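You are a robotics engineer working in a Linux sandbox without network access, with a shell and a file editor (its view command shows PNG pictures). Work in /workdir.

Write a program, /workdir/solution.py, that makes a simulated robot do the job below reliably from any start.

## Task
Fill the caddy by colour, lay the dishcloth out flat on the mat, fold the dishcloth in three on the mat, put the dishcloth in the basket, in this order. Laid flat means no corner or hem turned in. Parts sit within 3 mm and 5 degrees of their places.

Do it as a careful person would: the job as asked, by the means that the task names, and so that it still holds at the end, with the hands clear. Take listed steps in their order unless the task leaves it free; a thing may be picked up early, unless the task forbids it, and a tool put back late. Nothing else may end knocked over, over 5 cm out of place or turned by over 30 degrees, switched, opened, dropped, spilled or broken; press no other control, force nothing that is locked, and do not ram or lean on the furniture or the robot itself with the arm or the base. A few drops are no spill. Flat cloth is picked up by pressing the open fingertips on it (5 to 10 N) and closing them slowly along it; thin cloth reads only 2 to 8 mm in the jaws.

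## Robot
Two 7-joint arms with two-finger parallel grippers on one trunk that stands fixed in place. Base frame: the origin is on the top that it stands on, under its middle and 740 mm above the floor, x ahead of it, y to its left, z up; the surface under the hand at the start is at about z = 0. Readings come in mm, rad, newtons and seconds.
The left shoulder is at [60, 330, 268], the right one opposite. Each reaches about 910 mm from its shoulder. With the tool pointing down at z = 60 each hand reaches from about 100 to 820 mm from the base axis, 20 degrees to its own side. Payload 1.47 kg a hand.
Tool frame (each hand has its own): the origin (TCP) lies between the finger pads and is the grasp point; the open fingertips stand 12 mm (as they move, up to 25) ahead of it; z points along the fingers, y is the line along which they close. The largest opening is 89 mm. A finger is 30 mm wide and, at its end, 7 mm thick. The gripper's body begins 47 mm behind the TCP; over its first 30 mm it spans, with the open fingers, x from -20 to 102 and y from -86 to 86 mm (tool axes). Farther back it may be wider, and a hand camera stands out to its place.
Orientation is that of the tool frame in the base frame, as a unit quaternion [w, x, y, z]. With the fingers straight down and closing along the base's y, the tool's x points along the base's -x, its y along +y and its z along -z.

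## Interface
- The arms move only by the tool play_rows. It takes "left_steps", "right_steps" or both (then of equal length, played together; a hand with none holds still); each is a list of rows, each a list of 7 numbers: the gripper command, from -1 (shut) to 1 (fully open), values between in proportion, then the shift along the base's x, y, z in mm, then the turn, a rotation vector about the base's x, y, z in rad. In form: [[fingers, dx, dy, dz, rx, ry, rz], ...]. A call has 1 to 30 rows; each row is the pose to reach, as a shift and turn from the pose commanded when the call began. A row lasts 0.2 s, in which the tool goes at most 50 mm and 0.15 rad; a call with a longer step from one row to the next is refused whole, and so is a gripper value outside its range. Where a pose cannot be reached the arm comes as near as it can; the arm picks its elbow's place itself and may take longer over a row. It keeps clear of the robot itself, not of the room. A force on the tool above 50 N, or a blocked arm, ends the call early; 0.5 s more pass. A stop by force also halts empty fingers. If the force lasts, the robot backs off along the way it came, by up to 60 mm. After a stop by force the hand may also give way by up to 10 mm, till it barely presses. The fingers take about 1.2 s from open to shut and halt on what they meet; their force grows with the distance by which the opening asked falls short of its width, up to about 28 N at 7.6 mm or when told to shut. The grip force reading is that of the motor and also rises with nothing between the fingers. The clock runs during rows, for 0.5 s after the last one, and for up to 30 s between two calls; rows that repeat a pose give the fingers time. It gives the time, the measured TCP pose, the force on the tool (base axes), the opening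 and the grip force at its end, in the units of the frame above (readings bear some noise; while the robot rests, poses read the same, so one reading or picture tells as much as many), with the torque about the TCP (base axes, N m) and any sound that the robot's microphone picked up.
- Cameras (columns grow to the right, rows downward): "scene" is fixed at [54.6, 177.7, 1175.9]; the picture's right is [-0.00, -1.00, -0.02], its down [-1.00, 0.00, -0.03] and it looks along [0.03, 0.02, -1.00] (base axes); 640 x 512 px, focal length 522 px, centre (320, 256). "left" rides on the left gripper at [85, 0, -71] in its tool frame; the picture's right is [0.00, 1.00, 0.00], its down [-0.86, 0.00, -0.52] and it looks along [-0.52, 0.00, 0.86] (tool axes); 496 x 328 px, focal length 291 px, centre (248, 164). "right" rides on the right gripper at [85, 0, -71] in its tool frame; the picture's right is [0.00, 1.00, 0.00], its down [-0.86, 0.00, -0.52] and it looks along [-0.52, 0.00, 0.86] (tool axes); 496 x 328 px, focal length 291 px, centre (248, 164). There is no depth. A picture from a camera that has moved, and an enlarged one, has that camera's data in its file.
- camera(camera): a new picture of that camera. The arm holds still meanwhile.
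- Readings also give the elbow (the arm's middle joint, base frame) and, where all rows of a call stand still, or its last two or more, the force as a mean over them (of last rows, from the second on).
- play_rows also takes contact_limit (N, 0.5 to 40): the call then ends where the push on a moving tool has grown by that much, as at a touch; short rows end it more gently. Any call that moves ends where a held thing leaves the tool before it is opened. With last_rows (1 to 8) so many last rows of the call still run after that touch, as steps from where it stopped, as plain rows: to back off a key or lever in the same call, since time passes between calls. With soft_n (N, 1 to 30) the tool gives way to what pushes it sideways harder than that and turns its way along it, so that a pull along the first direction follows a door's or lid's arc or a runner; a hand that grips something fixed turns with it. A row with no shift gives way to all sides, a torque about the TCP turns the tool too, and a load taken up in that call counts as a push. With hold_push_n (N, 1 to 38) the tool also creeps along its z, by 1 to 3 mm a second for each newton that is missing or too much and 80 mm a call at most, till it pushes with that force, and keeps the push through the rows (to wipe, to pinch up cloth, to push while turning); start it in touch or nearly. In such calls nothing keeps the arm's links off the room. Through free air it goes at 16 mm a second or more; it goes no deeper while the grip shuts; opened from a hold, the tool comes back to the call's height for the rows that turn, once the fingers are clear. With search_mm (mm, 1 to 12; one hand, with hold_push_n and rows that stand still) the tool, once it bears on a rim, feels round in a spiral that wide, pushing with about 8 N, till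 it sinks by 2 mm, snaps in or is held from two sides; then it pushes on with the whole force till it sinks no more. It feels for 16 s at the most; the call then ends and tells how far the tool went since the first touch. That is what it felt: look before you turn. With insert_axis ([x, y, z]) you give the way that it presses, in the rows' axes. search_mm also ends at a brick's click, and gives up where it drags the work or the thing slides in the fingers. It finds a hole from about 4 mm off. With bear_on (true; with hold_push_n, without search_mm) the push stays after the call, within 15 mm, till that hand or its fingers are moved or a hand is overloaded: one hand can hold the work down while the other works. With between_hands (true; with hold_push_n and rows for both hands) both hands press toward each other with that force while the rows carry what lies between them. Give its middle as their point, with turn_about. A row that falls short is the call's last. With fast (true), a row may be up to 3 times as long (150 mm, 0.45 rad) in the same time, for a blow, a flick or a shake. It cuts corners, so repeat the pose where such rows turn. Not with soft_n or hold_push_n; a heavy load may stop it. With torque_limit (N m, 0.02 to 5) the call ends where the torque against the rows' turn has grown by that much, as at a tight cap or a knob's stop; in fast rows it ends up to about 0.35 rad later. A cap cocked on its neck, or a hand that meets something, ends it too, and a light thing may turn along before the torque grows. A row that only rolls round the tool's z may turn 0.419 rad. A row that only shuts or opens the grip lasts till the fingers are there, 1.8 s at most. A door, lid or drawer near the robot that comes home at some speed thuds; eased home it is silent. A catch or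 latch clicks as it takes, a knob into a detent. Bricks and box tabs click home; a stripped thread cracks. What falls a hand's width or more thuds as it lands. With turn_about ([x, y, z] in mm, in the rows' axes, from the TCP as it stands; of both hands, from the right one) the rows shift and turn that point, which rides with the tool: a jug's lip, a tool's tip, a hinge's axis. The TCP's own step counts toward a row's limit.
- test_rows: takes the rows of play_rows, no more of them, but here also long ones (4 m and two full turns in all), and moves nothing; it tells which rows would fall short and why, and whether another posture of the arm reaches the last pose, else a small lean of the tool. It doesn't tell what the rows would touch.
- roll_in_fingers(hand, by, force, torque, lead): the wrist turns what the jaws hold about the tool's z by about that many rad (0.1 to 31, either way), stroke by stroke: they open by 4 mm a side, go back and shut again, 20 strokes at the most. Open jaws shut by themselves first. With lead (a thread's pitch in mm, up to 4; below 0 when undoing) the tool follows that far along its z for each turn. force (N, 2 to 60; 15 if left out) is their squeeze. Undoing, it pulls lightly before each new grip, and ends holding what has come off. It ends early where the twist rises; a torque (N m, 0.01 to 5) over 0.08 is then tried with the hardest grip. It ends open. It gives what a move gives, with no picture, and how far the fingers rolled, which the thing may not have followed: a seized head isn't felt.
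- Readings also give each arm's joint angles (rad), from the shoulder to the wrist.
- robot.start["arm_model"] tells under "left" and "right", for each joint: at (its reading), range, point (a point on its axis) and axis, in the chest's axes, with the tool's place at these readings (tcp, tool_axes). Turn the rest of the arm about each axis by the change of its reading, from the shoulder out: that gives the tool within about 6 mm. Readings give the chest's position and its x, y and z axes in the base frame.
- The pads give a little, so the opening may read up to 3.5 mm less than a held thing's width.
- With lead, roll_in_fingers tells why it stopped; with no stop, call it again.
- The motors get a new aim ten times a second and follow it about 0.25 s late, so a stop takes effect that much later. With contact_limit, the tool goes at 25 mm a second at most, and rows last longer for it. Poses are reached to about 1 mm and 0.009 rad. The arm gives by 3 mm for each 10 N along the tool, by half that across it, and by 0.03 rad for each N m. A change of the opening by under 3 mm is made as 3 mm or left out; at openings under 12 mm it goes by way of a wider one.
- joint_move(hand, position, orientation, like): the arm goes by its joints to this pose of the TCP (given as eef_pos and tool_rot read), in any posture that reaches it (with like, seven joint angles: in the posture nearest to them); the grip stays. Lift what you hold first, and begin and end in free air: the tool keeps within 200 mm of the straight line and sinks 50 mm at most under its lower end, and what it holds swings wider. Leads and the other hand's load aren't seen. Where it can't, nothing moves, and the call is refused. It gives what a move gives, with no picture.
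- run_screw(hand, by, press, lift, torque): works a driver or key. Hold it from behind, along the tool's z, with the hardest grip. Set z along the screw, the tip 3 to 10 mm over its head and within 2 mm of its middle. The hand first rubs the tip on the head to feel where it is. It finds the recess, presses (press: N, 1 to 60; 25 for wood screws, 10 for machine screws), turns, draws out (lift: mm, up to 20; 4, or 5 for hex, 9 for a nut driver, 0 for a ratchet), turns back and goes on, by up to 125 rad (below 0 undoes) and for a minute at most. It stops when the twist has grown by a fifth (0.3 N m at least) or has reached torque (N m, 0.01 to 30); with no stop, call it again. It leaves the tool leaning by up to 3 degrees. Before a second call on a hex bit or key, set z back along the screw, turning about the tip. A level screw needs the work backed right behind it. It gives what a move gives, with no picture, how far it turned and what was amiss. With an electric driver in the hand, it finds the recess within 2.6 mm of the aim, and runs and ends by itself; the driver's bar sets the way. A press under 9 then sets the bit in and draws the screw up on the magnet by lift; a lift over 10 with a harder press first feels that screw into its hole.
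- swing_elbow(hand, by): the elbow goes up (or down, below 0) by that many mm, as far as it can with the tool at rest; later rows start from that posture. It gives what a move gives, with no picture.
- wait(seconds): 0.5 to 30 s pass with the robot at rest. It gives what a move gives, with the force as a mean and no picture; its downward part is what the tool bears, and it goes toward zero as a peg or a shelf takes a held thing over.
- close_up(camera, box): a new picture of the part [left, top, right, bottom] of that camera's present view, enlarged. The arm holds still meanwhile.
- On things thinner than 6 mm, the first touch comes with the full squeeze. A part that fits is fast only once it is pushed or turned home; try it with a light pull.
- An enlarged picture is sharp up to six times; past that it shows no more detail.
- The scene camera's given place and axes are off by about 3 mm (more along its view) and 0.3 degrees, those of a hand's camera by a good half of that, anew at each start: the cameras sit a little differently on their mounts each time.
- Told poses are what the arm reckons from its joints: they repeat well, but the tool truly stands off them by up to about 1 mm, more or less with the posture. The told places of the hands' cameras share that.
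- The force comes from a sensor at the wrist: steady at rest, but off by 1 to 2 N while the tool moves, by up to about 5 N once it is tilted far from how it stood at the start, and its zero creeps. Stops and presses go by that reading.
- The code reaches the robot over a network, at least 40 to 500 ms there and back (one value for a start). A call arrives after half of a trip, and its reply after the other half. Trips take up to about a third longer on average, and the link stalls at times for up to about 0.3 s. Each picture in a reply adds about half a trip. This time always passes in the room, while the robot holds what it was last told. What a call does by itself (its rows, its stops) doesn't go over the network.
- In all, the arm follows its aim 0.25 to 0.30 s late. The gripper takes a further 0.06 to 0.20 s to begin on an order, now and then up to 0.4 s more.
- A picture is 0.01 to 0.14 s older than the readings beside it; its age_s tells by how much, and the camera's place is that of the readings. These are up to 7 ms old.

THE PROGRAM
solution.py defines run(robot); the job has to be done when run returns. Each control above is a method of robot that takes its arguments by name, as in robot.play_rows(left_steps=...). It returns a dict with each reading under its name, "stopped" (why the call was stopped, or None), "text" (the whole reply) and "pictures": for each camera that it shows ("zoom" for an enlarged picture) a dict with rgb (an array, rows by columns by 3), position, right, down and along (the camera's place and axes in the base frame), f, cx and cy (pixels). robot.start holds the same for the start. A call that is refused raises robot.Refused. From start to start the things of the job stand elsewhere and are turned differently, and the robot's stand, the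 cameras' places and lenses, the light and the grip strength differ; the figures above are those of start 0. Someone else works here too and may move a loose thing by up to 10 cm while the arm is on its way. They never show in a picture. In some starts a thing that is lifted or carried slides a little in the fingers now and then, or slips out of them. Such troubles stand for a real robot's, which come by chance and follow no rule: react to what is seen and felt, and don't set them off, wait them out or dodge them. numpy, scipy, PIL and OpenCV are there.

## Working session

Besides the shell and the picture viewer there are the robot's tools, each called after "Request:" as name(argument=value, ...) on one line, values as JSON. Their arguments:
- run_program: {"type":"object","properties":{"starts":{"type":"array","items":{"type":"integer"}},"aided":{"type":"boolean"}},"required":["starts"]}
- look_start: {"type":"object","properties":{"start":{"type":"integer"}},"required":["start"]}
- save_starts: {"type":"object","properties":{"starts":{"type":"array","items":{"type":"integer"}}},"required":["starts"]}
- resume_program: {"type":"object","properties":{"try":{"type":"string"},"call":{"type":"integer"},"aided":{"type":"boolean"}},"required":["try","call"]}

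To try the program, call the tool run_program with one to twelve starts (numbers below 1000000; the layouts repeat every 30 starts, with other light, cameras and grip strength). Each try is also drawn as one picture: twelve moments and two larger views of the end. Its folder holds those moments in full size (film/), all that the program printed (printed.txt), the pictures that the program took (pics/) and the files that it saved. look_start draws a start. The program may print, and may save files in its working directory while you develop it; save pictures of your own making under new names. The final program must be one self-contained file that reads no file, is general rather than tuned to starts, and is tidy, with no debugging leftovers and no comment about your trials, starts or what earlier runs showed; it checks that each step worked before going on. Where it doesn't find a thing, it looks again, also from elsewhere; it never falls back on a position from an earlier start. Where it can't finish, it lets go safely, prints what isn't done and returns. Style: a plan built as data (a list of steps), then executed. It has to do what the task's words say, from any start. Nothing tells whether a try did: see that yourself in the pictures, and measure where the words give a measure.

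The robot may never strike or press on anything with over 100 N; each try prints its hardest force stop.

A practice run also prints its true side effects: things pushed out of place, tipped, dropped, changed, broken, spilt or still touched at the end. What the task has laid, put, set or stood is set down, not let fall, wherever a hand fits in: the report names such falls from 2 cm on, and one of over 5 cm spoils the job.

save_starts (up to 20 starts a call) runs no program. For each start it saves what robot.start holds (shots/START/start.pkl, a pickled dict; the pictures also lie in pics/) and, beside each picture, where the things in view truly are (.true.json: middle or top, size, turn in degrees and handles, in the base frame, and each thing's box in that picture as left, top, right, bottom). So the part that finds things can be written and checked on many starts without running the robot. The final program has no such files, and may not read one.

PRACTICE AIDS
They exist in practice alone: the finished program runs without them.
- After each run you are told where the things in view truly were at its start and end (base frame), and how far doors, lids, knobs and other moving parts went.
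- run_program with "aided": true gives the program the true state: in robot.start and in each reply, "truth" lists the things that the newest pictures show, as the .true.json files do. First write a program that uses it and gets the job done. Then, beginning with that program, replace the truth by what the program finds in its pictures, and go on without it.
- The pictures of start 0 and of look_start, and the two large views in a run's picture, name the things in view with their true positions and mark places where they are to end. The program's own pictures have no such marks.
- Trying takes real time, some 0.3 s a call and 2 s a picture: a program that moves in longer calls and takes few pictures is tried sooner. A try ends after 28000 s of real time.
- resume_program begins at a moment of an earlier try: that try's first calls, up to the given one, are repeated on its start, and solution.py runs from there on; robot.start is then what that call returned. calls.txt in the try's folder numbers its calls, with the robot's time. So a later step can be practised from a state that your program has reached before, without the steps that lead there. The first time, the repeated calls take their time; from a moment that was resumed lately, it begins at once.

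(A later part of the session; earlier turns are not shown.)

```bash
cd /workdir; cat src/b_vision.py
```

```text
# ---------------------------------------------------------------- seeing

# Colours are (log red/green, log green/blue), with each camera's cast taken out by the mat's green.
MAT_GREEN = np.array([-0.42, 0.26])
CADDY_WOOD = np.array([0.23, 0.47])
WICKER = np.array([0.22, 0.46])

FINGER_DEPTH = 100            # from a hand's camera to its fingers
TABLE_EDGE = 500
MAT_TOP = 3
CLOTH_LENGTH, CLOTH_WIDTH = 420, 300
TIN_RADIUS, TIN_HEIGHT = 20, 72
CADDY_SIZE, CADDY_TOP = (300, 88), 28
HOLE_RADIUS, HOLE_PITCH, HOLE_ROW, LABEL_ROW = 21, 58, -12, 28
BASKET_SIZE, BASKET_RIM, BASKET_FLOOR = (370, 210), 42, 8

Corner = collections.namedtuple('Corner', 'point outward angle')


def blurred(image, sigma):
    return cv2.GaussianBlur(np.asarray(image, np.float32), (0, 0), sigma)


def disc(radius):
    return cv2.getStructuringElement(cv2.MORPH_ELLIPSE, (2 * radius + 1,) * 2)


def grown(mask, radius):
    return cv2.dilate(mask.astype(np.uint8), disc(radius)) > 0


def shrunk(mask, radius):
    return cv2.erode(mask.astype(np.uint8), disc(radius)) > 0


def largest_part(mask, weight=None):
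    labels, count = ndi.label(mask)
    if not count:
        return mask
    return labels == 1 + np.argmax(ndi.sum(mask if weight is None else weight, labels, range(1, count + 1)))


def colours(picture):
    """Log brightness and the two colour ratios of each pixel."""
    logs = np.log(blurred(picture['rgb'], 0.7) + 4)
    return np.dstack([logs.mean(2), logs[..., 0] - logs[..., 1], logs[..., 1] - logs[..., 2]])


def colour_cast(picture):
    """The camera's cast, from a picture that shows a good part of the mat."""
    ratios = colours(picture)[..., 1:]
    green = ratios[..., 0] < np.percentile(ratios[..., 0], 3) + 0.12
    return np.median(ratios[green], axis=0) - MAT_GREEN


def project(picture, points):
    rays = np.asarray(points, float) - picture['position']
    scale = picture['f'] / np.maximum(rays @ picture['along'], 1e-6)
    return np.stack([picture['cx'] + scale * (rays @ picture['right']),
                     picture['cy'] + scale * (rays @ picture['down'])], -1)


def own_fingers(picture):
    """The near-black shapes that reach into a hand camera's picture from its lower edge."""
    brightness = blurred(picture['rgb'], 1.5).max(2)
    redness = colours(picture)[..., 1]
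    low = (np.arange(len(brightness))[:, None] - picture['cy']) / picture['f'] > 0.08
    dark = (brightness < 0.36 * np.percentile(brightness, 90)) & low & (redness > -0.2) & (redness < 0.5)
    labels = ndi.label(grown(shrunk(dark, 3), 3))[0]
    return grown(np.isin(labels, labels[-1][labels[-1] > 0]), 4)


def anchored(picture, tcp):
    """A hand camera's picture with its place shifted sideways so that the fingers stand evenly about the TCP."""
    low = slice(int(picture['cy'] + 0.14 * picture['f']), None)
    brightness = np.log(blurred(picture['rgb'], 0.8).max(2) + 10)
    edges = (abs(cv2.Sobel(brightness, -1, 1, 0)) * own_fingers(picture))[low]
    shifts = np.arange(-24, 25)
    match = np.array([(edges * np.roll(edges[:, ::-1], shift, 1)).sum() for shift in shifts])
    weights = np.maximum(match - 0.85 * match.max(), 1e-9)
    middle = (shifts @ weights / weights.sum() + edges.shape[1]) / 2 - picture['cx']
    position, right = np.array(picture['position']), np.array(picture['right'])
    return dict(picture, position=position + right * ((tcp - position) @ right - FINGER_DEPTH * middle / picture['f']))


def has_slid(before, after):
    """Whether the thing between the fingers has shifted; one of two bands of it may be hidden."""
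    x, y, f = int(before['cx']), int(before['cy']), before['f']
    def detail(picture, top, bottom, margin):
        grey = np.log(blurred(picture['rgb'], 1).mean(2) + 15)
        return (grey - blurred(grey, 6))[y + int(top * f) - margin:y + int(bottom * f) + margin,
                                         x - int(0.09 * f) - margin:x + int(0.09 * f) + margin]
    match = max((cv2.matchTemplate(detail(after, *band, 12), detail(before, *band, 0), cv2.TM_CCOEFF_NORMED)
                 for band in ((0.03, 0.2), (0.17, 0.45))), key=np.max)
    return match.max() < 0.5 or length(np.subtract(np.unravel_index(match.argmax(), match.shape), 12)) > 4


class Plan:
    """A picture redrawn as a plan of the level z, a cell a millimetre; rows run along x."""

    def __init__(self, picture, cast, middle, half_size, z):
        self.origin = np.round(np.asarray(middle, float) - half_size)
        self.xy = self.origin + np.indices(2 * np.broadcast_to(half_size, 2) + 1).transpose(1, 2, 0)
        pixels = project(picture, np.dstack([self.xy, np.full(self.xy.shape[:2], z)])).astype(np.float32) - 0.5
        redraw = lambda image: cv2.remap(image.astype(np.float32), pixels, None, cv2.INTER_LINEAR)
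        self.seen = redraw(~own_fingers(picture)) > 0.99
        self.colour = redraw(colours(picture) - np.r_[0, cast])

    def at(self, image, points):
        cells = np.moveaxis(np.asarray(points, float) - self.origin, -1, 0)
        if image.ndim == 3:
            return np.stack([ndi.map_coordinates(layer, cells, order=1) for layer in np.moveaxis(image, 2, 0)], -1)
        return ndi.map_coordinates(image.astype(np.float32), cells, order=1)

    def likeness(self, ratios, tolerance):
        return np.exp(-((self.colour[..., 1:] - ratios) ** 2).sum(2) / tolerance ** 2) * self.seen


def fit_shape(plan, likeness, shape, reach, angles):
    """Where a shape (weights over its own coordinates) fits best: middle, long axis and fit from 0 to 1."""
    coarse = blurred(likeness, 1)[::2, ::2]
    cells = np.indices((reach + 1,) * 2).transpose(1, 2, 0) * 2.0 - reach
    def fit(angle):
        weights = shape(cells @ unit(angle), cells @ unit(angle + 90)).astype(np.float32)
        scores = cv2.filter2D(coarse, -1, weights / weights[weights > 0].sum(), borderType=cv2.BORDER_CONSTANT)
        return float(scores.max()), angle, np.unravel_index(scores.argmax(), scores.shape)
    rough = max(map(fit, angles))[1]
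    score, angle, cell = max(map(fit, rough + np.arange(-3, 3.1, 0.5)))
    return plan.origin + 2 * np.array(cell), unit(angle), score


def circle(radius):
    """An outline, as 36 points and their outward directions."""
    outward = np.array([unit(angle) for angle in range(0, 360, 10)])
    return radius * outward, outward


def oblong(angle):
    """The outline of a tin that lies on its side."""
    axes = np.array([unit(angle), unit(angle + 90)])
    sides = [((u, side * TIN_RADIUS), (0, side)) for side in (-1, 1) for u in np.linspace(-30, 30, 12)]
    ends = [((side * TIN_HEIGHT / 2, v), (side, 0)) for side in (-1, 1) for v in np.linspace(-14, 14, 6)]
    return tuple(np.array(part) @ axes for part in zip(*sides, *ends))


def contrasts(plan, middles, outline):
    """The contrasts across an outline that is laid round each of these middles, the weakest first."""
    points, outward = outline
    inner, outer = (plan.at(plan.colour, middles[:, None] + points + side * outward) for side in (-2, 2))
    return np.sort(np.linalg.norm(inner - outer, axis=2), axis=1)


def centre_outline(plan, near, outline, within):
    """The middle, within so many mm of a point, round which an outline is clearest."""
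    for reach, pitch in ((within, 1.0), (1.5, 0.25)):
        steps = np.arange(-reach, reach + pitch / 2, pitch)
        middles = near + np.array(list(itertools.product(steps, steps)))
        near = middles[np.argmax(contrasts(plan, middles, outline)[:, 4:26].mean(1))]
    return near


def find_slots(plan):
    """The caddy's holes, each as its middle and the place and colour of its label; plan at the caddy's top."""
    def shape(along, across):
        board = (abs(along) < CADDY_SIZE[0] / 2) & (abs(across) < CADDY_SIZE[1] / 2)
        around = (abs(along) < CADDY_SIZE[0] / 2 + 10) & (abs(across) < CADDY_SIZE[1] / 2 + 10) & ~board
        from_hole = abs((along + HOLE_PITCH / 2) % HOLE_PITCH - HOLE_PITCH / 2)
        hole = np.hypot(from_hole, across - HOLE_ROW) < HOLE_RADIUS
        label = board & (from_hole < 23) & (abs(across - LABEL_ROW) < 13)
        return 1.0 * (board & ~hole & ~label) - around - label
    middle, axis, fit = fit_shape(plan, plan.likeness(CADDY_WOOD, 0.16), shape, 176, range(0, 360, 5))
    if fit < 0.25:
        return []
    slots = []
    for i in range(-2, 3):
        column = middle + i * HOLE_PITCH * axis
        margins = [[column + u * axis + (LABEL_ROW + side * v) * left_of(axis) for u in range(-14, 15, 2)]
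                   for side in (-1, 1) for v in range(6, 13)]
        colour = max(np.median(plan.at(plan.colour, margins), axis=1), key=lambda c: length(c[1:] - CADDY_WOOD))
        slots.append((column + HOLE_ROW * left_of(axis), column + LABEL_ROW * left_of(axis), colour))
    return slots


def tin_likeness(plan, label_colour):
    """How much each cell has the colour of a label, in sun or shade, where a tin can be."""
    hue = label_colour[1:] * (length(label_colour[1:]) > 0.25)
    palest = np.clip(0.7 - 0.8 * (plan.colour[..., 0] - label_colour[0]), 0.55, 0.9)
    strength = np.clip(plan.colour[..., 1:] @ hue / (hue @ hue + 1e-6), palest, 2)
    like = plan.likeness(strength[..., None] * hue, 0.16 + 0.15 * strength * length(hue))
    free = np.min([np.linalg.norm(plan.xy - base, axis=2) for base in (*ARM_BASE.values(), (0, 0))], axis=0) > 65
    return like * free * (plan.xy[..., 0] < TABLE_EDGE + 8)


def disc_mean(image, radius):
    weights = disc(radius).astype(np.float32)
    return cv2.filter2D(image.astype(np.float32), -1, weights / weights.sum())


def find_tin(plan, label_colour):
    """The middle of the lid that has this label's colour, or None; plan at the lids' level."""
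    brightness = plan.colour[..., 0]
    like = tin_likeness(plan, label_colour) * np.exp(-((brightness - label_colour[0] - 0.12) / 0.75) ** 4)
    fit = disc_mean(like, 14) * np.exp(-disc_mean((brightness - blurred(brightness, 3)) ** 2, 14) / 0.08 ** 2)
    candidates = ((fit > 0.4) & shrunk(plan.seen, TIN_RADIUS))[::2, ::2]
    middles, fit = plan.xy[::2, ::2][candidates], fit[::2, ::2][candidates]
    scores = fit * np.minimum(contrasts(plan, middles, circle(TIN_RADIUS))[:, 4:13].mean(1), 0.3)
    find_tin.s=(scores.max(initial=0),len(scores) and scores[np.linalg.norm(middles-middles[np.argmax(scores)],axis=1)>25].max(initial=0)) #DEV
    if scores.max(initial=0) < 0.155:
        return None
    return centre_outline(plan, middles[np.argmax(scores)], circle(TIN_RADIUS), 3)


def find_fallen_tin(plan, label_colour, label):
    """The middle of a tin that lies on its side and the way to its lid, or None; plan at its axis."""
    like = tin_likeness(plan, label_colour) * (plan.colour[..., 0] < label_colour[0] + 0.7)
    fit = disc_mean(like, 17)
    candidates = ((fit > 0.3) & shrunk(plan.seen, TIN_RADIUS) & (np.linalg.norm(plan.xy - label, axis=2) > 25))[::3, ::3]
    middles, fit = plan.xy[::3, ::3][candidates], fit[::3, ::3][candidates]
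    angles = np.arange(0, 180, 10)
    scores = np.array([fit * contrasts(plan, middles, oblong(angle))[:, 5:18].mean(1) for angle in angles])
    find_fallen_tin.s=(scores.max(initial=0),) #DEV
    if scores.max(initial=0) < 0.1:
        return None
    turn, place = np.unravel_index(scores.argmax(), scores.shape)
    fits = [(centre_outline(plan, middles[place], oblong(angle), 4), angle) for angle in angles[turn] + np.arange(-6, 7, 3)]
    middle, angle = max(fits, key=lambda f: contrasts(plan, f[0][None], oblong(f[1]))[0, 4:26].mean())
    ends = plan.at(disc_mean(like, 5), [[middle + side * 29 * unit(angle) + v * unit(angle + 90) for v in (-8, 0, 8)]
                                        for side in (1, -1)]).mean(1)
    return middle, unit(angle + 180 * np.argmax(ends))


def find_basket(plan):
    """The basket's middle and long axis (pointing away from the robot), or None; plan at its rim."""
    def shape(along, across):
        outside = np.maximum(abs(along) - BASKET_SIZE[0] / 2, abs(across) - BASKET_SIZE[1] / 2)
        return 1.0 * ((outside > -14) & (outside < 0)) - ((outside > 0) & (outside < 12))
    middle, axis, fit = fit_shape(plan, plan.likeness(WICKER, 0.25), shape, 232, range(-90, 90, 4))
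    return (middle, axis) if fit > 0.2 else None


def find_mat(plan):
    """The mat's lowest and highest x and y, or None."""
    green = largest_part(grown(shrunk(plan.likeness(MAT_GREEN, 0.2) > 0.5, 2), 2) | cloth_mask(plan))
    green &= plan.colour[..., 1] < -0.25
    if green.sum() < 20000:
        return None
    return np.percentile(plan.xy[green], [0.1, 99.9], axis=0)


def find_table_edge(plan):
    """The x at which the table gives way to the darker floor; plan at the table's top."""
    bare = shrunk(plan.seen, 3) & ~grown(cloth_mask(plan), 25) & (abs(plan.xy[..., 0] - TABLE_EDGE) < 20)
    darkening = -np.gradient(plan.colour[..., 0], axis=0) * bare
    return plan.origin[0] + np.argmax(darkening.sum(1))


def cloth_mask(plan):
    """The red and white cloth, told from the mat by its redness and from wood by its lack of yellow."""
    red, yellow = plan.colour[..., 1], blurred(plan.colour[..., 2], 1)
    on_table = (plan.xy[..., 0] < TABLE_EDGE - 4) & (np.linalg.norm(plan.xy - ARM_BASE['left'], axis=2) > 72)
    not_green = plan.seen & on_table & (red > -0.2)
    like = not_green & (yellow < 0.125 + 0.13 * np.clip(red, 0, 1.2)) & (yellow > -0.12)
    checks = like & (red > 0.2)
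    like |= not_green & grown(like, 2) & grown(red < -0.3, 3)
    like = shrunk(grown(like, 1), 1) & grown(shrunk(checks, 2), 28)
    labels, count = ndi.label(grown(shrunk(like, 1), 1))
    if not count:
        return labels > 0
    sizes = np.minimum(*(ndi.sum(part, labels, range(1, count + 1)) for part in (checks, red < 0.45)))
    return ndi.binary_fill_holes(labels == 1 + np.argmax(sizes)) & (sizes.max() > 300)


class Sheet:
    """The cloth as seen in a plan."""

    def __init__(self, plan):
        self.plan, self.mask = plan, cloth_mask(plan)
        self.points = plan.xy[self.mask]
        self.on_table = self.points[self.points[:, 0] < TABLE_EDGE - 20]
        self.area = len(self.points) / (CLOTH_LENGTH * CLOTH_WIDTH)

    def tips(self):
        """The corners of the outline, as far as it lies on the table; each is judged by the cloth within 45 mm."""
        if not len(self.on_table):
            return []
        tips = []
        for point in cv2.approxPolyDP(cv2.convexHull(self.on_table.astype(np.int32)), 7, True)[:, 0].astype(float):
            near = self.points[np.linalg.norm(self.points - point, axis=1) < 45]
            tips.append(Corner(point, unit(heading(point - near.mean(0))), 360 * len(near) / (math.pi * 45 ** 2)))
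        return tips

    def weave_offset(self, point, direction):
        """By how many degrees the checks near a point are turned from a direction, from -45 to 45."""
        near = shrunk(self.mask, 4) & (np.linalg.norm(self.plan.xy - point, axis=2) < 75)
        along_x, along_y = np.gradient(blurred(self.plan.colour[..., 1], 1.5))
        slope = (along_x + 1j * along_y)[near]
        weave = math.degrees(np.angle((slope ** 4 / np.maximum(abs(slope), 1e-9) ** 2).sum())) / 4
        return (weave - heading(direction) + 45) % 90 - 45

    def edge_point(self, near, inward):
        """Where a line that runs inward through a point first meets the cloth."""
        line = near + np.arange(-25.0, 40)[:, None] * inward
        return line[np.argmax(self.plan.at(self.mask, line) > 0.5)]

    def spreading_corners(self):
        """A right and a left corner to hang the cloth by, or None; best are the ends of a long hem that faces away."""
        def cost(pair):
            span = pair[1].point - pair[0].point
            beyond = ((self.points - pair[0].point) @ left_of(span) < -15).mean()
            least, most = sorted(abs(self.weave_offset(corner.point, span)) for corner in pair)
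            blunt = sum(max(0, corner.angle - 110) for corner in pair)
            size = max((400 - length(span)) / 10, 0, (length(span) - 440) / 4)
            return 90 * beyond + least + 0.3 * most + blunt + size + abs(heading(span) - 90) / 4
        def can_be_held(right, left):
            span = left.point - right.point
            return (length(span) > 190 and -10 < heading(span) < 145 and can_pinch('right', right.point)
                    and (can_pinch('left', left.point) or right.point[0] > 250 and heading(span) > 80))
        pairs = [pair for pair in itertools.permutations([tip for tip in self.tips() if tip.angle < 145], 2) if can_be_held(*pair)]
        self.costs = [(round(cost(p)), p[0].point, p[1].point) for p in sorted(pairs, key=cost)] #DEV
        return min(pairs, key=cost, default=None)

    def direction(self):
        return (cv2.minAreaRect(self.points.astype(np.float32))[2] + 45) % 90 - 45

    def corners(self):
        """Near right, far right, far left, near left."""
        return [self.points[np.argmax(self.points @ unit(self.direction() + diagonal))] for diagonal in (-135, -45, 45, 135)]

    def bluntness(self):
        """The cloth's area within 20 mm of the bluntest corner's tip; a square corner has 400 square mm."""
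        depths = [self.points @ unit(self.direction() + diagonal) for diagonal in (-135, -45, 45, 135)]
        return max((depth > depth.max() - 20).sum() for depth in depths)

    def extents(self):
        """The cloth's size from near to far, and from side to side, each at several places."""
        u, v = self.points @ unit(self.direction()), self.points @ unit(self.direction() + 90)
        def across(a, b):
            return np.array([np.ptp(a[abs(b - level) < 2]) for level in np.linspace(b.min() + 30, b.max() - 30, 11)])
        return across(u, v), across(v, u)

    def share_within(self, middle, axis, size):
        offsets = (self.points - middle) @ np.array([axis, left_of(axis)]).T
        return (abs(offsets) < np.divide(size, 2)).all(1).sum() / max(len(offsets), 1)

    def matches(self, plan):
        """Whether another plan shows the cloth in the same place."""
        differs = (cloth_mask(plan) != (self.plan.at(self.mask, plan.xy) > 0.5)) & plan.seen
        return shrunk(differs, 7).sum() < 300
```

```bash
cd /workdir; cat src/c_tins.py src/e_plan.py dev/dbg.py dev/x8.py dev/x5.py dev/x6.py dev/x7.py
```

```text
# ---------------------------------------------------------------- the job

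class Setback(Exception):
    """A step did not go as planned and has to be begun anew."""


class Job:
    """The arms, and what has been seen so far."""

    def __init__(self, robot):
        self.arms = Arms(robot)
        self.cast = {}
        self.mat = None
        self.sheet = None
        self.overhang = OVERHANG

    def survey(self, hand, xy, yaw, height=540):
        """A picture from straight above xy; it has to show a part of the mat."""
        self.arms.go(hand, view_pose(xy, height, yaw), opening=OPEN)
        picture = self.arms.picture(hand)
        self.cast[hand] = colour_cast(picture)
        return picture

    def close_look(self, hand, middle, half_size, z):
        picture = anchored(self.arms.picture(hand), self.arms.frame(hand)[0])
        return Plan(picture, self.cast[hand], middle, half_size, z)


# ---------------------------------------------------------------- the caddy

TIN_VIEWS = [((280, -160), -270), ((340, -90), -255), ((240, -90), -275), ((320, -220), -245)]
RIGHT_ASIDE = pose((400, -480), 350, -60)
HOLE_FLOOR = 6
TIN_GRIP = 27                 # fingertips above the foot of a held tin
TIN_OPENING = 62
OVER_TINS = 120
LOOK_FROM = 90                # fingertips above what is looked at closely


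class Tin:
    """A tin, standing or lying along an axis, and the hole that has its colour."""

    def __init__(self, hole, label, colour, place, axis):
        self.hole, self.label, self.colour, self.place, self.axis = hole, label, colour, place, axis

    def is_home(self):
        return self.axis is None and length(self.place - self.hole) < 10


def survey_caddy(job):
    job.arms.go('right', RIGHT_ASIDE)
    for xy, yaw in TIN_VIEWS:
        picture = job.survey('left', xy, yaw)
        tops, lids, lying = (Plan(picture, job.cast['left'], (260, -130), (260, 290), z) for z in (CADDY_TOP, TIN_HEIGHT, TIN_RADIUS))
        tins = []
        for hole, label, colour in find_slots(tops):
            place = find_tin(lids, colour)
            found = find_fallen_tin(lying, colour, label) if place is None else (place, None)
            tins += [Tin(hole, label, colour, *found)] if found else []
        if len(tins) == 5:
            return tins
    raise Setback('the caddy and its five tins are not all in sight')


def hover(arms, xy, z, yaw):
    arms.go('left', pose((max(xy[0], 130), xy[1]), z, yaw), opening=TIN_OPENING)


def holds_tin(arms):
    return abs(arms.gap('left') - 2 * TIN_RADIUS + 1) < 4


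def lower_and_let_go(arms, place, lowest):
    """Lowers the left hand until what it holds bears on something, opens it and lifts it clear."""
    arms.go('left', np.r_[place, lowest, arms.pose('left')[3:]], contact_limit=4)
    arms.jaws(['left'], [TIN_OPENING - 6])
    arms.go('left', arms.raised('left', max(20, OVER_TINS - arms.pose('left')[2])))


def stand_up(job, tin, others):
    """Takes a lying tin by its sides and stands it on the mat."""
    arms = job.arms
    yaw = heading(tin.axis) + 180
    yaw += best_yaw('left', [(tin.place, yaw)], -180, 360)
    hover(arms, tin.place - 25 * tin.axis, TIN_HEIGHT + LOOK_FROM, yaw)
    found = find_fallen_tin(job.close_look('left', tin.place, 110, TIN_RADIUS), tin.colour, tin.label)
    if not found:
        raise Setback('a lying tin is no longer where it was')
    grip, yaw = found[0] + 12 * found[1], heading(found[1]) + 180
    yaw += best_yaw('left', [(grip, yaw)], arms.yaw['left'], 360)
    arms.go('left', pose(grip, 130, yaw), pose(grip, 90, yaw))
    arms.go('left', pose(grip, -3, yaw), contact_limit=4)
    arms.go('left', arms.raised('left', 4))
    arms.jaws(['left'], [0])
    spots = [job.mat[0] + [x, 60] for x in (240, 170, 310)]
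    spot = max(spots, key=lambda spot: min(130, *(length(spot - other) for other in others)))
    side = heading(spot - ARM_BASE['left']) - 270
    if not holds_tin(arms) or arms.go('left', arms.raised('left', 85), pose(spot, 90, side), pose(spot, 75, side, -82 * unit(side))):
        arms.jaws(['left'], [TIN_OPENING])
        arms.go('left', pose(arms.pose('left')[:2], 160, arms.yaw['left']))
        raise Setback('a lying tin was not held')
    lower_and_let_go(arms, spot, 30)
    arms.go('left', pose(spot, 200, side))
    tin.place, tin.axis = spot + 22 * unit(side), None


def grip_yaw(tin, others):
    """A yaw at which the fingers come down clear of the other tins."""
    def room(yaw):
        fingers = [tin + side * 42 * unit(yaw + 90) for side in (-1, 1)]
        return min([length(finger - other) for finger in fingers for other in others] + [44])
    return max((-180, -205, -155, -230, -130, -270), key=room)


def grip_tin(job, tin, others):
    """Closes the left hand on a standing tin; returns where its middle is, ahead of the fingers."""
    arms = job.arms
    for _ in range(5):
        yaw = grip_yaw(tin.place, others)
        hover(arms, tin.place, TIN_HEIGHT + LOOK_FROM, yaw)
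        expected, tin.place = tin.place, find_tin(job.close_look('left', tin.place, 130, TIN_HEIGHT - 3), tin.colour)
        if tin.place is None:
            raise Setback('a tin is no longer where it was')
        if length(tin.place - expected) > 15:
            continue
        arms.go('left', pose(tin.place, TIN_HEIGHT + 20, yaw))
        again = find_tin(job.close_look('left', tin.place, 130, TIN_HEIGHT - 2), tin.colour)
        if again is not None and length(again - tin.place) > 6:
            tin.place = again
            continue
        blocked = arms.go('left', pose(tin.place, TIN_GRIP, yaw), contact_limit=4)
        if blocked and arms.pose('left')[2] < CADDY_TOP + 5:
            blocked = arms.go('left', arms.raised('left', 4))
        if not blocked:
            arms.jaws(['left'], [0])
            if holds_tin(arms):
                return (tin.place - arms.pose('left')[:2]) @ unit(yaw)
            arms.jaws(['left'], [TIN_OPENING])
        arms.go('left', arms.raised('left', OVER_TINS - arms.pose('left')[2]))
    raise Setback('a tin could not be gripped')


def tin_route(start, goal, yaw, others):
    """Poses, from the present one on, that lead a held tin just over the caddy's top and round the others."""
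    corners = way_round(start[:2], goal, others, 57)
    z = start[2] + (CADDY_TOP + 8 if corners else TIN_HEIGHT + 20)
    route = [start, pose(start[:2], z, start[3])]
    for corner in corners or [goal]:
        legs = math.ceil(length(corner - route[-1][:2]) / 80)
        route += list(np.linspace(route[-1], pose(corner, z, yaw), legs + 1)[1:])
    return route


def take_tin_back(arms, route):
    """Goes back along a route, a little higher, and stands the held tin where it was."""
    arms.go('left', arms.raised('left', 10), *(p + [0, 0, 10, 0, 0, 0] for p in route[:0:-1]), step=20)
    lower_and_let_go(arms, route[0][:2], route[0][2] - 4)


def put_tin_home(job, tin, others, row):
    arms = job.arms
    yaw = heading(row) - 180
    hover(arms, tin.hole, CADDY_TOP + LOOK_FROM + 20, yaw)
    hole = centre_outline(job.close_look('left', tin.hole, 50, CADDY_TOP), tin.hole, circle(HOLE_RADIUS), 12)
    aim = hole - grip_tin(job, tin, others) * unit(yaw)
    route, gripped = tin_route(arms.pose('left'), aim, yaw, others), arms.picture('left')
    for i, station in enumerate(route[1:], 1):
        stopped = arms.go('left', station, contact_limit=4)
        if not holds_tin(arms):
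            arms.jaws(['left'], [TIN_OPENING])
            arms.go('left', arms.raised('left', 90))
            raise Setback('a tin slipped out of the fingers')
        if stopped or i + 1 < len(route) and has_slid(gripped, arms.picture('left')):
            take_tin_back(arms, route[:i])
            raise Setback('a tin slid in the fingers')
    arms.go('left', pose(aim, route[0][2] - 4, yaw), contact_limit=4)
    is_high = lambda: arms.pose('left')[2] > route[0][2] + CADDY_TOP - 8
    if is_high() and holds_tin(arms) and not has_slid(gripped, arms.picture('left')):
        arms.jaws(['left'], [0, 0], hold_push_n=8, search_mm=5)
        DEV(job,'searched',hole) #DEV
        if is_high():
            take_tin_back(arms, route)
            raise Setback('a tin did not go into its hole')
    arms.jaws(['left'], [46, TIN_OPENING - 6])
    arms.go('left', arms.raised('left', OVER_TINS - arms.pose('left')[2]))
    tin.place = hole


def fill_caddy(job):
    tins = survey_caddy(job)
    others = lambda tin: [other.place for other in tins if other is not tin]
    for tin in tins:
        if tin.axis is not None:
            stand_up(job, tin, others(tin))
    row = (tins[-1].hole - tins[0].hole) / (4 * HOLE_PITCH)
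    for tin in tins:
        if not tin.is_home():
            put_tin_home(job, tin, others(tin), row)


def caddy_is_full(job):
    return all(tin.is_home() for tin in survey_caddy(job))


# ---------------------------------------------------------------- the plan

Step = collections.namedtuple('Step', 'name act is_done tries needs_previous')

PLAN = [
    Step('find the mat', survey_mat, lambda job: job.mat is not None, 2, False),
    Step('fill the caddy by colour', fill_caddy, caddy_is_full, 10, False),
    Step('lay the dishcloth out flat', lay_flat, cloth_is_flat, 20, False),
    Step('fold the dishcloth in three', fold, cloth_is_folded, 5, True),
    Step('put the dishcloth in the basket', put_in_basket, cloth_is_in_basket, 4, True),
]


def put_down(job):
    """Sets down whatever the hands still hold, and leaves them open."""
    arms = job.arms
    if arms.opening['left'] == 0 and holds_tin(arms):
        lower_and_let_go(arms, arms.pose('left')[:2], TIN_GRIP - 4)
    holding = [hand for hand in HANDS if holds_cloth(arms, hand)][:1]
    for hand in HANDS:
        if arms.opening[hand] == 0 and hand not in holding:
            let_go(arms, [hand], 50)
    if holding == ['left']:
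        arms.go('right', RIGHT_ASIDE)
    for hand in holding:
        trail(job, hand)


def succeeds(job, *actions):
    """Does these in turn and returns the last one's answer; after a setback the hands are emptied."""
    try:
        return [action(job) for action in actions][-1]
    except (Setback, job.arms.robot.Refused) as setback:
        print('Setback:', setback)
        put_down(job)
        return False


def run(robot):
    job = Job(robot)
    tries = collections.Counter()
    at = 0
    while at < len(PLAN) and tries[at] < PLAN[at].tries:
        tries[at] += 1
        if succeeds(job, PLAN[at].act, PLAN[at].is_done):
            print('Done:', PLAN[at].name)
            at += 1
            continue
        while PLAN[at].needs_previous and not succeeds(job, PLAN[at - 1].is_done):
            at -= 1
    for step in PLAN[at:]:
        print('Not done:', step.name)

# ======== development hooks
import pickle, time, random
np.set_printoptions(precision=1, suppress=True, linewidth=200)
STARTS={521.9: 0, 514.4: 1, 703.4: 2, 442.9: 3, 481.8: 4, 502.4: 5, 405.6: 6, 466.8: 7, 487.8: 8, 507.9: 9, 397.3: 10, 434.5: 11, 453.2: 12, 489.1: 13, 402.0: 14, 451.6: 15, 538.0: 16, 505.7: 17, 413.3: 18, 617.0: 19, 479.9: 20, 555.4: 21, 445.4: 22, 615.6: 23, 480.9: 24, 600.9: 25, 407.9: 26, 439.7: 27, 487.6: 28, 412.1: 29}
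def which(robot): return 'scene' in robot.start['pictures'] and STARTS.get(round(robot.start['pictures']['scene']['f'],1))

MODEL={'left': {'at': [-1.0184, -0.4859, 0.53041, 2.16543, 0.2419, 1.40866, 2.56127], 'range': [[-3.05433, 3.05433], [-2.02458, 2.05949], [-3.05433, 3.05433], [-0.05236, 3.15905], [-3.05433, 3.05433], [-1.65806, 3.10669], [-3.05433, 3.05433]], 'point': [[60.0, 330.0, 0.0], [60.0, 330.0, 0.0], [-11.8, 213.5, 259.1], [31.8, 233.7, 280.3], [334.9, 410.0, 299.1], [334.9, 410.0, 299.1], [398.5, 451.6, 202.1]], 'axis': [[0.0, 0.0, -1.0], [-0.8513, 0.5247, 0.0], [0.245, 0.3975, -0.8843], [-0.4996, 0.8334, 0.2362], [-0.8255, -0.5407, 0.1617], [-0.5479, 0.8365, -0.0002], [0.0002, 0.0003, 1.0]], 'slides': [False, False, False, False, False, False, False], 'tcp': [398.5, 451.6, 52.3], 'tool_axes': [[-1.0, 0.0005, 0.0002], [0.0005, 1.0, -0.0003], [-0.0002, -0.0003, -1.0]]}, 'right': {'at': [0.33807, 0.13945, 0.59341, 1.54863, -0.07889, 1.4776, -2.20662], 'range': [[-3.05433, 3.05433], [-2.02458, 2.05949], [-3.05433, 3.05433], [-0.05236, 3.15905], [-3.05433, 3.05433], [-1.65806, 3.10669], [-3.05433, 3.05433]], 'point': [[60.0, -330.0, 0.0], [60.0, -330.0, 0.0], [98.4, -316.5, 290.2], [129.3, -274.5, 284.1], [341.1, 2.0, 329.1], [341.1, 2.0, 329.1], [386.4, 63.0, 232.1]], 'axis': [[0.0, 0.0, 1.0], [-0.3317, 0.9434, 0.0], [0.1311, 0.0461, 0.9903], [-0.7975, 0.5983, 0.0777], [0.5917, 0.8007, -0.0932], [-0.8043, 0.5943, -0.0007], [0.0005, -0.0006, -1.0]], 'slides': [False, False, False, False, False, False, False], 'tcp': [386.4, 62.9, 82.3], 'tool_axes': [[-1.0, 0.0005, -0.0005], [0.0005, 1.0, -0.0006], [0.0005, -0.0006, -1.0]]}}

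def wall_gap(h,q):
    m=MODEL[h]; R=np.eye(3); t=np.zeros(3); pts=[]
    for i in range(4):
        p=np.array(m['point'][i]); a=np.array(m['axis'][i]); pts.append(R@p+t); ax=R@a
        Ri=Rotation.from_rotvec(a*(q[i]-m['at'][i])).as_matrix(); t=R@(p-Ri@p)+t; R=R@Ri
    ax=ax*(1 if h=='left' else -1); rr=48*math.sqrt(max(0,1-ax[0]**2))
    return min(pts[2][0]-34,pts[3][0]-rr,pts[3][0]+120*ax[0]-rr)+193
LOG=open('log.txt','w'); DBG={'k':0,'calls':0,'arms':None,'wall':{}}
def log(*a):
    A=DBG['arms']; print('%3d %5.1f'%(DBG['calls'],A.readings['time'] if A else 0),*a,file=LOG,flush=True)
def say(*a): log(*a); print('%d'%DBG['calls'],*a)
def truth(name):
    for t in (DBG['arms'].readings.get('truth') or []):
        if isinstance(t,dict) and t['name']==name: return t
def show(tag,f=say):
    c=truth('dishcloth')
    if c:
        C=np.array(c['own_corners']); f(tag,C.astype(int).tolist(),np.linalg.norm(C-np.roll(C,-1,0),axis=1).round().astype(int),'open',c['lies_open'],'top',c['top_z'])
_init,_note,_move,_picture,_jaws=Arms.__init__,Arms.note,Arms.move,Arms.picture,Arms.jaws
def init(s,robot):
    _init(s,robot); DBG['arms']=s
    if s.readings['time']>1:
        for h in HANDS:
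            q=s.readings[h+'_joint angles']; az=heading(np.array(s.readings[h+'_eef_pos'][:2])-ARM_BASE[h])
            s.yaw[h]=az-180; s.yaw[h]=s.pose(h)[3]; s.opening[h]=0 if s.gap(h)<11 else s.gap(h)
def note(s,r):
    _note(s,r); DBG['calls']+=1
    for h in HANDS:
        w=round(wall_gap(h,s.readings[h+'_joint angles']))
        if w<25 and DBG['wall'].get(h)!=w: say('WALL',h,w,s.pose(h))
        DBG['wall'][h]=w
    if r.get('stopped'): (log if 'as much as was asked' in r['stopped'] or 'left the tool' in r['stopped'] else say)('STOP',r['stopped'][:110])
    t=r.get('text','')
    for line in t.split('\n'):
        if 'sound' in line or 'heard' in line: log('SOUND',line[:150])
    return r
def move(s,ways,**k):
    r=_move(s,ways,**k)
    for h in ways:
        log('move',h,s.pose(h),'F',s.force(h),'gap',s.gap(h),'q',' '.join('%.2f'%q for q in s.readings[h+'_joint angles']))
        if not r and length(s.pose(h)[:3]-ways[h][-1][:3])>8: say('SHORT',h,ways[h][-1],s.pose(h))
    return r
def jaws(s,hands,o,**k):
    r=_jaws(s,hands,o,**k)
    for h in hands: log('jaws',h,s.pose(h),'F',s.force(h),'gap',s.gap(h),k or '')
    return r
def picture(s,hand,box=None):
    import sys
    p=_picture(s,hand,box); f=sys._getframe(1)
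    while f.f_code.co_name in ('plan','shoot','close_look','survey'): f=f.f_back
    name='%03d_%s_%s'%(DBG['calls'],f.f_code.co_name,hand[0]); DBG['name']=name
    pickle.dump((p,s.readings.get('truth')),open(name+'.pkl','wb')); cv2.imwrite(name+'.png',p['rgb'][...,::-1]); show('pic '+name,log)
    return p
Arms.__init__,Arms.note,Arms.move,Arms.picture,Arms.jaws=init,note,move,picture,jaws
def guarded(f):
    def run(robot):
        try: f(robot)
        except Exception as e:
            import traceback; tb=traceback.extract_tb(e.__traceback__); log(traceback.format_exc()); print('EXC',repr(e)[:200],[(t.name,t.lineno) for t in tb[-3:]])
    return run

def dims(S):
    if S.area<0.1: return S.area
    a,b=S.extents(); return [int(q) for q in (a.min(),np.median(a),a.max(),b.min(),np.median(b),b.max(),S.bluntness())],round(S.area,2)
def DEV(job,tag,hole): say(tag)
_sm,_sb=survey_mat,survey_basket
def survey_mat(job):
    S=_sm(job)
    if S.area>0.08: show(str(dims(S)))
    return S
def survey_basket(job):
    r=_sb(job)
    if DBG.get('laid') and r[2].area>0.05: show('B '+str(dims(r[2])))
    DBG['laid']=True
    return r
_Job=Job.__init__
def job_init(s,robot):
    _Job(s,robot); variants(s,which(robot))
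Job.__init__=job_init
def variants(job,v): pass
SIDE=[False]
def side_view(arms, edge=None):
    if not SIDE[0]: return
    if edge is not None:
        arms.go('right', pose((540,-330),300,-200), pose((545,edge[1]-190),130,-270,(0,30)), pose((545,edge[1]-150),-25,-270,(0,52)) if False else pose((545,edge[1]-170),15,-270,(0,45)), opening=OPEN)
    arms.picture('right')
PLAN=[PLAN[0],PLAN[1],PLAN[2]._replace(tries=7),PLAN[3]._replace(tries=2),PLAN[4]._replace(tries=2)]
run=guarded(run)
PLAN=[PLAN[0],PLAN[2]._replace(tries=7),PLAN[3]._replace(tries=2),PLAN[4]._replace(tries=2)]
run=guarded(run)
@guarded
def run(robot):
    job=Job(robot); job.mat=np.array([[93,-66],[466,426.]]); survey_basket(job)
    survey_mat(job); say('flat',cloth_is_flat(job)); fold(job); say('folded',cloth_is_folded(job)); put_in_basket(job); say('in',cloth_is_in_basket(job))
@guarded
def run(robot):
    job=Job(robot); job.mat=np.array([[93,-66],[466,426.]]); DBG['laid']=True; job.test=True
    survey_basket(job); cloth_is_folded(job)
    for o in (16,28,40):
        job.overhang=o
        m=TABLE_EDGE+o-far_end(job.sheet)[0][0]
        if m>3:
            slide(job,m+1); say('folded',cloth_is_folded(job))
        if far_end(job.sheet)[0][0]<495: break
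        job.arms.go('right',EDGE_VIEW)
        try: scoop(job)
        except Setback as e: say(e)
        job.arms.go('left',pose((450,350),250,-90)); say('folded',cloth_is_folded(job))
```

```bash
cd /workdir; ls runs | tail -12; ls runs/047_start1 | head -100; grep -n "missed\|corner\|span\|pairs" runs/047_start1/log.txt | head -60
```

```text
039_start2
040_start2
041_start2
042_start2
043_start2
044_start2
045_start2
046_start2
047_start1
047_start12
047_start3
047_start5
003_survey_mat_r.pkl
003_survey_mat_r.png
006_survey_caddy_l.pkl
006_survey_caddy_l.png
008_put_tin_home_l.pkl
008_put_tin_home_l.png
010_grip_tin_l.pkl
010_grip_tin_l.png
012_grip_tin_l.pkl
012_grip_tin_l.png
015_put_tin_home_l.pkl
015_put_tin_home_l.png
017_put_tin_home_l.pkl
017_put_tin_home_l.png
019_put_tin_home_l.pkl
019_put_tin_home_l.png
021_put_tin_home_l.pkl
021_put_tin_home_l.png
027_put_tin_home_l.pkl
027_put_tin_home_l.png
029_grip_tin_l.pkl
029_grip_tin_l.png
031_grip_tin_l.pkl
031_grip_tin_l.png
034_put_tin_home_l.pkl
034_put_tin_home_l.png
036_put_tin_home_l.pkl
036_put_tin_home_l.png
038_put_tin_home_l.pkl
038_put_tin_home_l.png
040_put_tin_home_l.pkl
040_put_tin_home_l.png
046_put_tin_home_l.pkl
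046_put_tin_home_l.png
048_grip_tin_l.pkl
048_grip_tin_l.png
050_grip_tin_l.pkl
050_grip_tin_l.png
053_put_tin_home_l.pkl
053_put_tin_home_l.png
055_put_tin_home_l.pkl
055_put_tin_home_l.png
057_put_tin_home_l.pkl
057_put_tin_home_l.png
059_put_tin_home_l.pkl
059_put_tin_home_l.png
061_put_tin_home_l.pkl
061_put_tin_home_l.png
063_put_tin_home_l.pkl
063_put_tin_home_l.png
065_put_tin_home_l.pkl
065_put_tin_home_l.png
071_put_tin_home_l.pkl
071_put_tin_home_l.png
073_grip_tin_l.pkl
073_grip_tin_l.png
075_grip_tin_l.pkl
075_grip_tin_l.png
078_put_tin_home_l.pkl
078_put_tin_home_l.png
080_put_tin_home_l.pkl
080_put_tin_home_l.png
082_put_tin_home_l.pkl
082_put_tin_home_l.png
088_put_tin_home_l.pkl
088_put_tin_home_l.png
090_grip_tin_l.pkl
090_grip_tin_l.png
092_grip_tin_l.pkl
092_grip_tin_l.png
095_put_tin_home_l.pkl
095_put_tin_home_l.png
097_put_tin_home_l.pkl
097_put_tin_home_l.png
099_put_tin_home_l.pkl
099_put_tin_home_l.png
101_put_tin_home_l.pkl
101_put_tin_home_l.png
103_put_tin_home_l.pkl
103_put_tin_home_l.png
110_survey_caddy_l.pkl
110_survey_caddy_l.png
114_survey_basket_l.pkl
114_survey_basket_l.png
116_pinch_corner_l.pkl
116_pinch_corner_l.png
130_survey_mat_r.pkl
130_survey_mat_r.png
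132_pinch_corner_r.pkl
132_pinch_corner_r.png
139_pinch_corner_l.pkl
139_pinch_corner_l.png
153_survey_mat_r.pkl
153_survey_mat_r.png
155_pinch_corner_r.pkl
155_pinch_corner_r.png
163_pinch_corner_l.pkl
163_pinch_corner_l.png
177_survey_mat_r.pkl
177_survey_mat_r.png
120:116 200.5 pic 116_pinch_corner_l [[148, 512, 9], [396, 528, 13], [411, 660, 9], [159, 660, 9]] [249 133 252 148] open 0.32 top 54.0
121:116 200.5 corner [387. 523.] [390. 524.]
138:130 245.6 pairs [(80, array([353., -80.]), array([450., 366.])), (90, array([337., -81.]), array([450., 366.])), (98, array([323., -62.]), array([450., 366.]))]
140:132 248.6 pic 132_pinch_corner_r [[394, 305, 4], [319, -55, 4], [363, 134, 22], [452, 366, 4]] [368 195 249  84] open 0.4 top 36.0
141:132 248.6 corner [353. -80.] [341. -79.]
148:139 265.3 pic 139_pinch_corner_l [[384, 286, 4], [321, -65, 21], [363, 125, 20], [439, 350, 4]] [357 195 238  84] open 0.39 top 43.0
149:139 265.3 corner [450. 366.] [438. 349.]
161:147 285.5 span 433.1174230711278
172:153 302.7 pairs [(29, array([375.,  35.]), array([168., 386.])), (33, array([375.,  35.]), array([157., 382.])), (36, array([385., 233.]), array([168., 386.]))]
174:155 305.4 pic 155_pinch_corner_r [[387, 233, 5], [170, -77, 4], [379, 38, 4], [174, 383, 7]] [378 239 401 261] open 0.56 top 31.0
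175:155 305.4 corner [375.  35.] [379.  39.]
183:163 322.6 pic 163_pinch_corner_l [[387, 234, 4], [306, -132, 1], [554, -77, 60], [351, 267, 4]] [375 261 403  49] open 0.6 top 71.0
184:163 322.6 corner [335.  272.8] [328. 282.]
196:171 347.2 span 441.8172188409045
207:177 364.6 pairs [(7, array([407.,  67.]), array([261., 434.])), (43, array([184., -63.]), array([407.,  67.])), (44, array([197., -69.]), array([407.,  67.]))]
209:179 367.4 pic 179_pinch_corner_r [[263, 436, 5], [412, 67, 5], [204, -64, 11], [304, 316, 5]] [398 246 393 127] open 0.63 top 32.0
210:179 367.4 corner [407.  67.] [412.  69.]
218:187 385.4 pic 187_pinch_corner_l [[406, 304, 5], [553, -79, 60], [360, -180, 8], [462, 189, 10]] [414 224 383 128] open 0.6 top 73.0
219:187 385.4 corner [398.5 304.8] [407. 302.]
231:195 408.3 span 379.5938691166132
336:272 598.4 pic 272_pinch_corner_l [[100, 600, 19], [120, 488, 59], [392, 510, 9], [372, 657, 18]] [121 277 149 278] open 0.35 top 69.0
337:272 598.4 corner [414. 532.] [414. 530.]
350:283 626.3 pairs [(28, array([376.,  99.]), array([195., 317.])), (44, array([376.,  99.]), array([179., 314.])), (67, array([183., -64.]), array([376.,  99.]))]
352:285 629.9 pic 285_pinch_corner_r [[131, 245, 33], [191, 321, 4], [377, 100, 13], [266, -9, 4]] [101 289 156 289] open 0.45 top 36.0
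353:285 629.9 corner [376.  99.] [380.  98.]
361:293 648.9 pic 293_pinch_corner_l [[421, 172, 9], [495, 189, 1], [555, -76, 60], [442, -109, 7]] [ 76 278 129 282] open 0.55 top 73.0
362:293 648.9 corner [357.5 208. ] [469. 189.]
364:295 651.4 pic 295_pinch_corner_l [[421, 172, 10], [495, 189, 1], [555, -76, 60], [442, -109, 7]] [ 76 278 129 282] open 0.55 top 73.0
365:295 651.4 corner [469. 189.] [471. 189.]
371:300 663.0 missed left 0.0 [ 480.3  176.4   19.  -266.6   -0.2   -0. ]
375:304 669.1 pic 304_pinch_corner_l [[423, 172, 8], [512, 186, 0], [555, -76, 60], [442, -109, 7]] [ 90 272 129 282] open 0.57 top 73.0
376:304 669.1 corner [471. 189.] [470. 187.]
383:309 684.9 missed left 0.0 [ 472.3  173.5   19.6 -266.4    0.2    0. ]
387:313 689.5 pic 313_pinch_corner_l [[428, 171, 9], [520, 183, -8], [555, -76, 60], [442, -110, 7]] [ 94 270 129 281] open 0.57 top 73.0
388:313 689.5 corner [470. 187.] [471. 186.]
395:318 701.6 missed left 0.0 [ 465.3  172.4   18.7 -267.7    0.2   -0.3]
399:322 706.3 pic 322_pinch_corner_l [[434, 170, 9], [518, 178, -24], [555, -76, 60], [442, -110, 8]] [ 91 270 129 280] open 0.57 top 73.0
400:322 706.3 corner [471. 186.] [471. 184.]
407:327 717.9 missed left 0.0 [ 457.6  170.9   20.  -268.7   -0.1   -0.1]
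418:337 740.4 pairs [(79, array([402., -73.]), array([386., 252.])), (88, array([402., -73.]), array([338., 262.])), (102, array([360., -72.]), array([338., 262.]))]
420:339 744.0 pic 339_pinch_corner_r [[388, 38, 4], [444, 104, 29], [333, 253, 20], [355, -65, 4]] [ 90 186 319 108] open 0.26 top 57.0
421:339 744.0 corner [402. -73.] [406. -67.]
428:346 766.1 pic 346_pinch_corner_l [[398, 40, 4], [449, 107, 29], [333, 253, 20], [376, -62, 59]] [ 88 187 320 118] open 0.27 top 59.0
429:346 766.1 corner [386. 252.] [390. 252.]
441:354 783.8 span 294.8647896468577
```

```bash
cd /workdir; python3 dev/tile.py 4 0.8 runs/047_start1/{130,153,177,203,283}_survey_mat_r.png runs/047_start1/{293,295,304}_pinch_corner_l.png runs/047_start1/337_survey_mat_r.png 2>&1 | tail -1; ls runs/047_start1/*survey*png; cat dev/tile.py; cat dev/tp1.py
```

```text
runs/047_start1/003_survey_mat_r.png
runs/047_start1/006_survey_caddy_l.png
runs/047_start1/110_survey_caddy_l.png
runs/047_start1/114_survey_basket_l.png
runs/047_start1/130_survey_mat_r.png
runs/047_start1/153_survey_mat_r.png
runs/047_start1/177_survey_mat_r.png
runs/047_start1/201_survey_mat_r.png
runs/047_start1/219_survey_mat_r.png
runs/047_start1/230_survey_mat_r.png
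runs/047_start1/241_survey_mat_r.png
runs/047_start1/244_survey_basket_l.png
runs/047_start1/264_survey_basket_l.png
runs/047_start1/267_survey_mat_r.png
runs/047_start1/270_survey_basket_l.png
runs/047_start1/283_survey_mat_r.png
runs/047_start1/337_survey_mat_r.png
runs/047_start1/360_survey_mat_r.png
import sys,cv2,numpy as np,os
def tile(files,cols=2,scale=1.0,out='dev/t.png'):
    ims=[]
    for f in files:
        im=cv2.imread(f) if isinstance(f,str) else f
        im=cv2.resize(im,None,fx=scale,fy=scale,interpolation=cv2.INTER_CUBIC if scale>1 else cv2.INTER_AREA)
        if isinstance(f,str): cv2.putText(im,os.path.basename(f)[:-4],(3,14),0,0.5,(0,255,255),1)
        ims.append(im)
    h=max(i.shape[0] for i in ims); w=max(i.shape[1] for i in ims)
    rows=-(-len(ims)//cols)
    M=np.zeros((rows*h,cols*w,3),np.uint8)
    for k,i in enumerate(ims):
        M[(k//cols)*h:(k//cols)*h+i.shape[0],(k%cols)*w:(k%cols)*w+i.shape[1]]=i
    cv2.imwrite(out,M)
if __name__=='__main__':
    tile(sys.argv[3:],int(sys.argv[1]),float(sys.argv[2]))
import pickle,glob,time,sys,os
sys.path.insert(0,'dev'); from tile import tile
exec(open('src/a_motion.py').read()); exec(open('src/b_vision.py').read())
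np.set_printoptions(precision=0,suppress=True,linewidth=220)
ims=[]
for f in sys.argv[1:]:
    p,t=pickle.load(open(f,'rb')); c=colour_cast(p)
    plan=Plan(p,c,(300,180),(280,380),5); S=Sheet(plan); m=S.mask
    if S.area<0.1: continue
    a,b=S.extents()
    flat=S.area>0.93 and a.min()>279 and b.min()>395 and S.bluntness()<750
    if (flat or abs(S.area-0.355)<0.025 and a.min()>280) and not os.environ.get('ALL'): continue
    pair=S.spreading_corners()
    px=lambda q:tuple(int(v) for v in project(p,np.r_[q[:2],5]))
    im=p['rgb'][...,::-1].copy()
    for k in S.tips(): cv2.circle(im,px(k.point),3,(255,255,0),-1); cv2.putText(im,'%d'%k.angle,px(k.point+12*k.outward),0,0.35,(255,255,255),1)
    if t:
        for q in [x for x in t if x['name']=='dishcloth'][0]['own_corners']: cv2.circle(im,px(q),6,(255,0,255),1)
    if pair: cv2.line(im,px(pair[0].point),px(pair[1].point),(0,255,255),2)
    im=im[:,100:360].copy(); cv2.putText(im,f[5:8]+' '+f.split('/')[1][9:]+' '+f.split('/')[2][:3]+' '+str([q[0] for q in S.costs[:3]]),(3,14),0,0.42,(0,255,255),1)
    cv2.putText(im,'%.2f %d %d %d'%(S.area,a.min(),b.min(),S.bluntness()),(3,320),0,0.42,(255,0,0),1); ims.append(im)
tile(ims,int(os.environ.get("COLS",7)),1.0 if len(ims)<22 else 0.85); print(len(ims))
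```

```bash
cd /workdir; python3 dev/tile.py 4 0.8 runs/047_start1/{130,153,177,201,219,230,241}_survey_mat_r.png runs/047_start1/{244,264}_survey_basket_l.png runs/047_start1/283_survey_mat_r.png runs/047_start1/{293,304}_pinch_corner_l.png 2>&1 | tail -1
```

```text
(no output)
```

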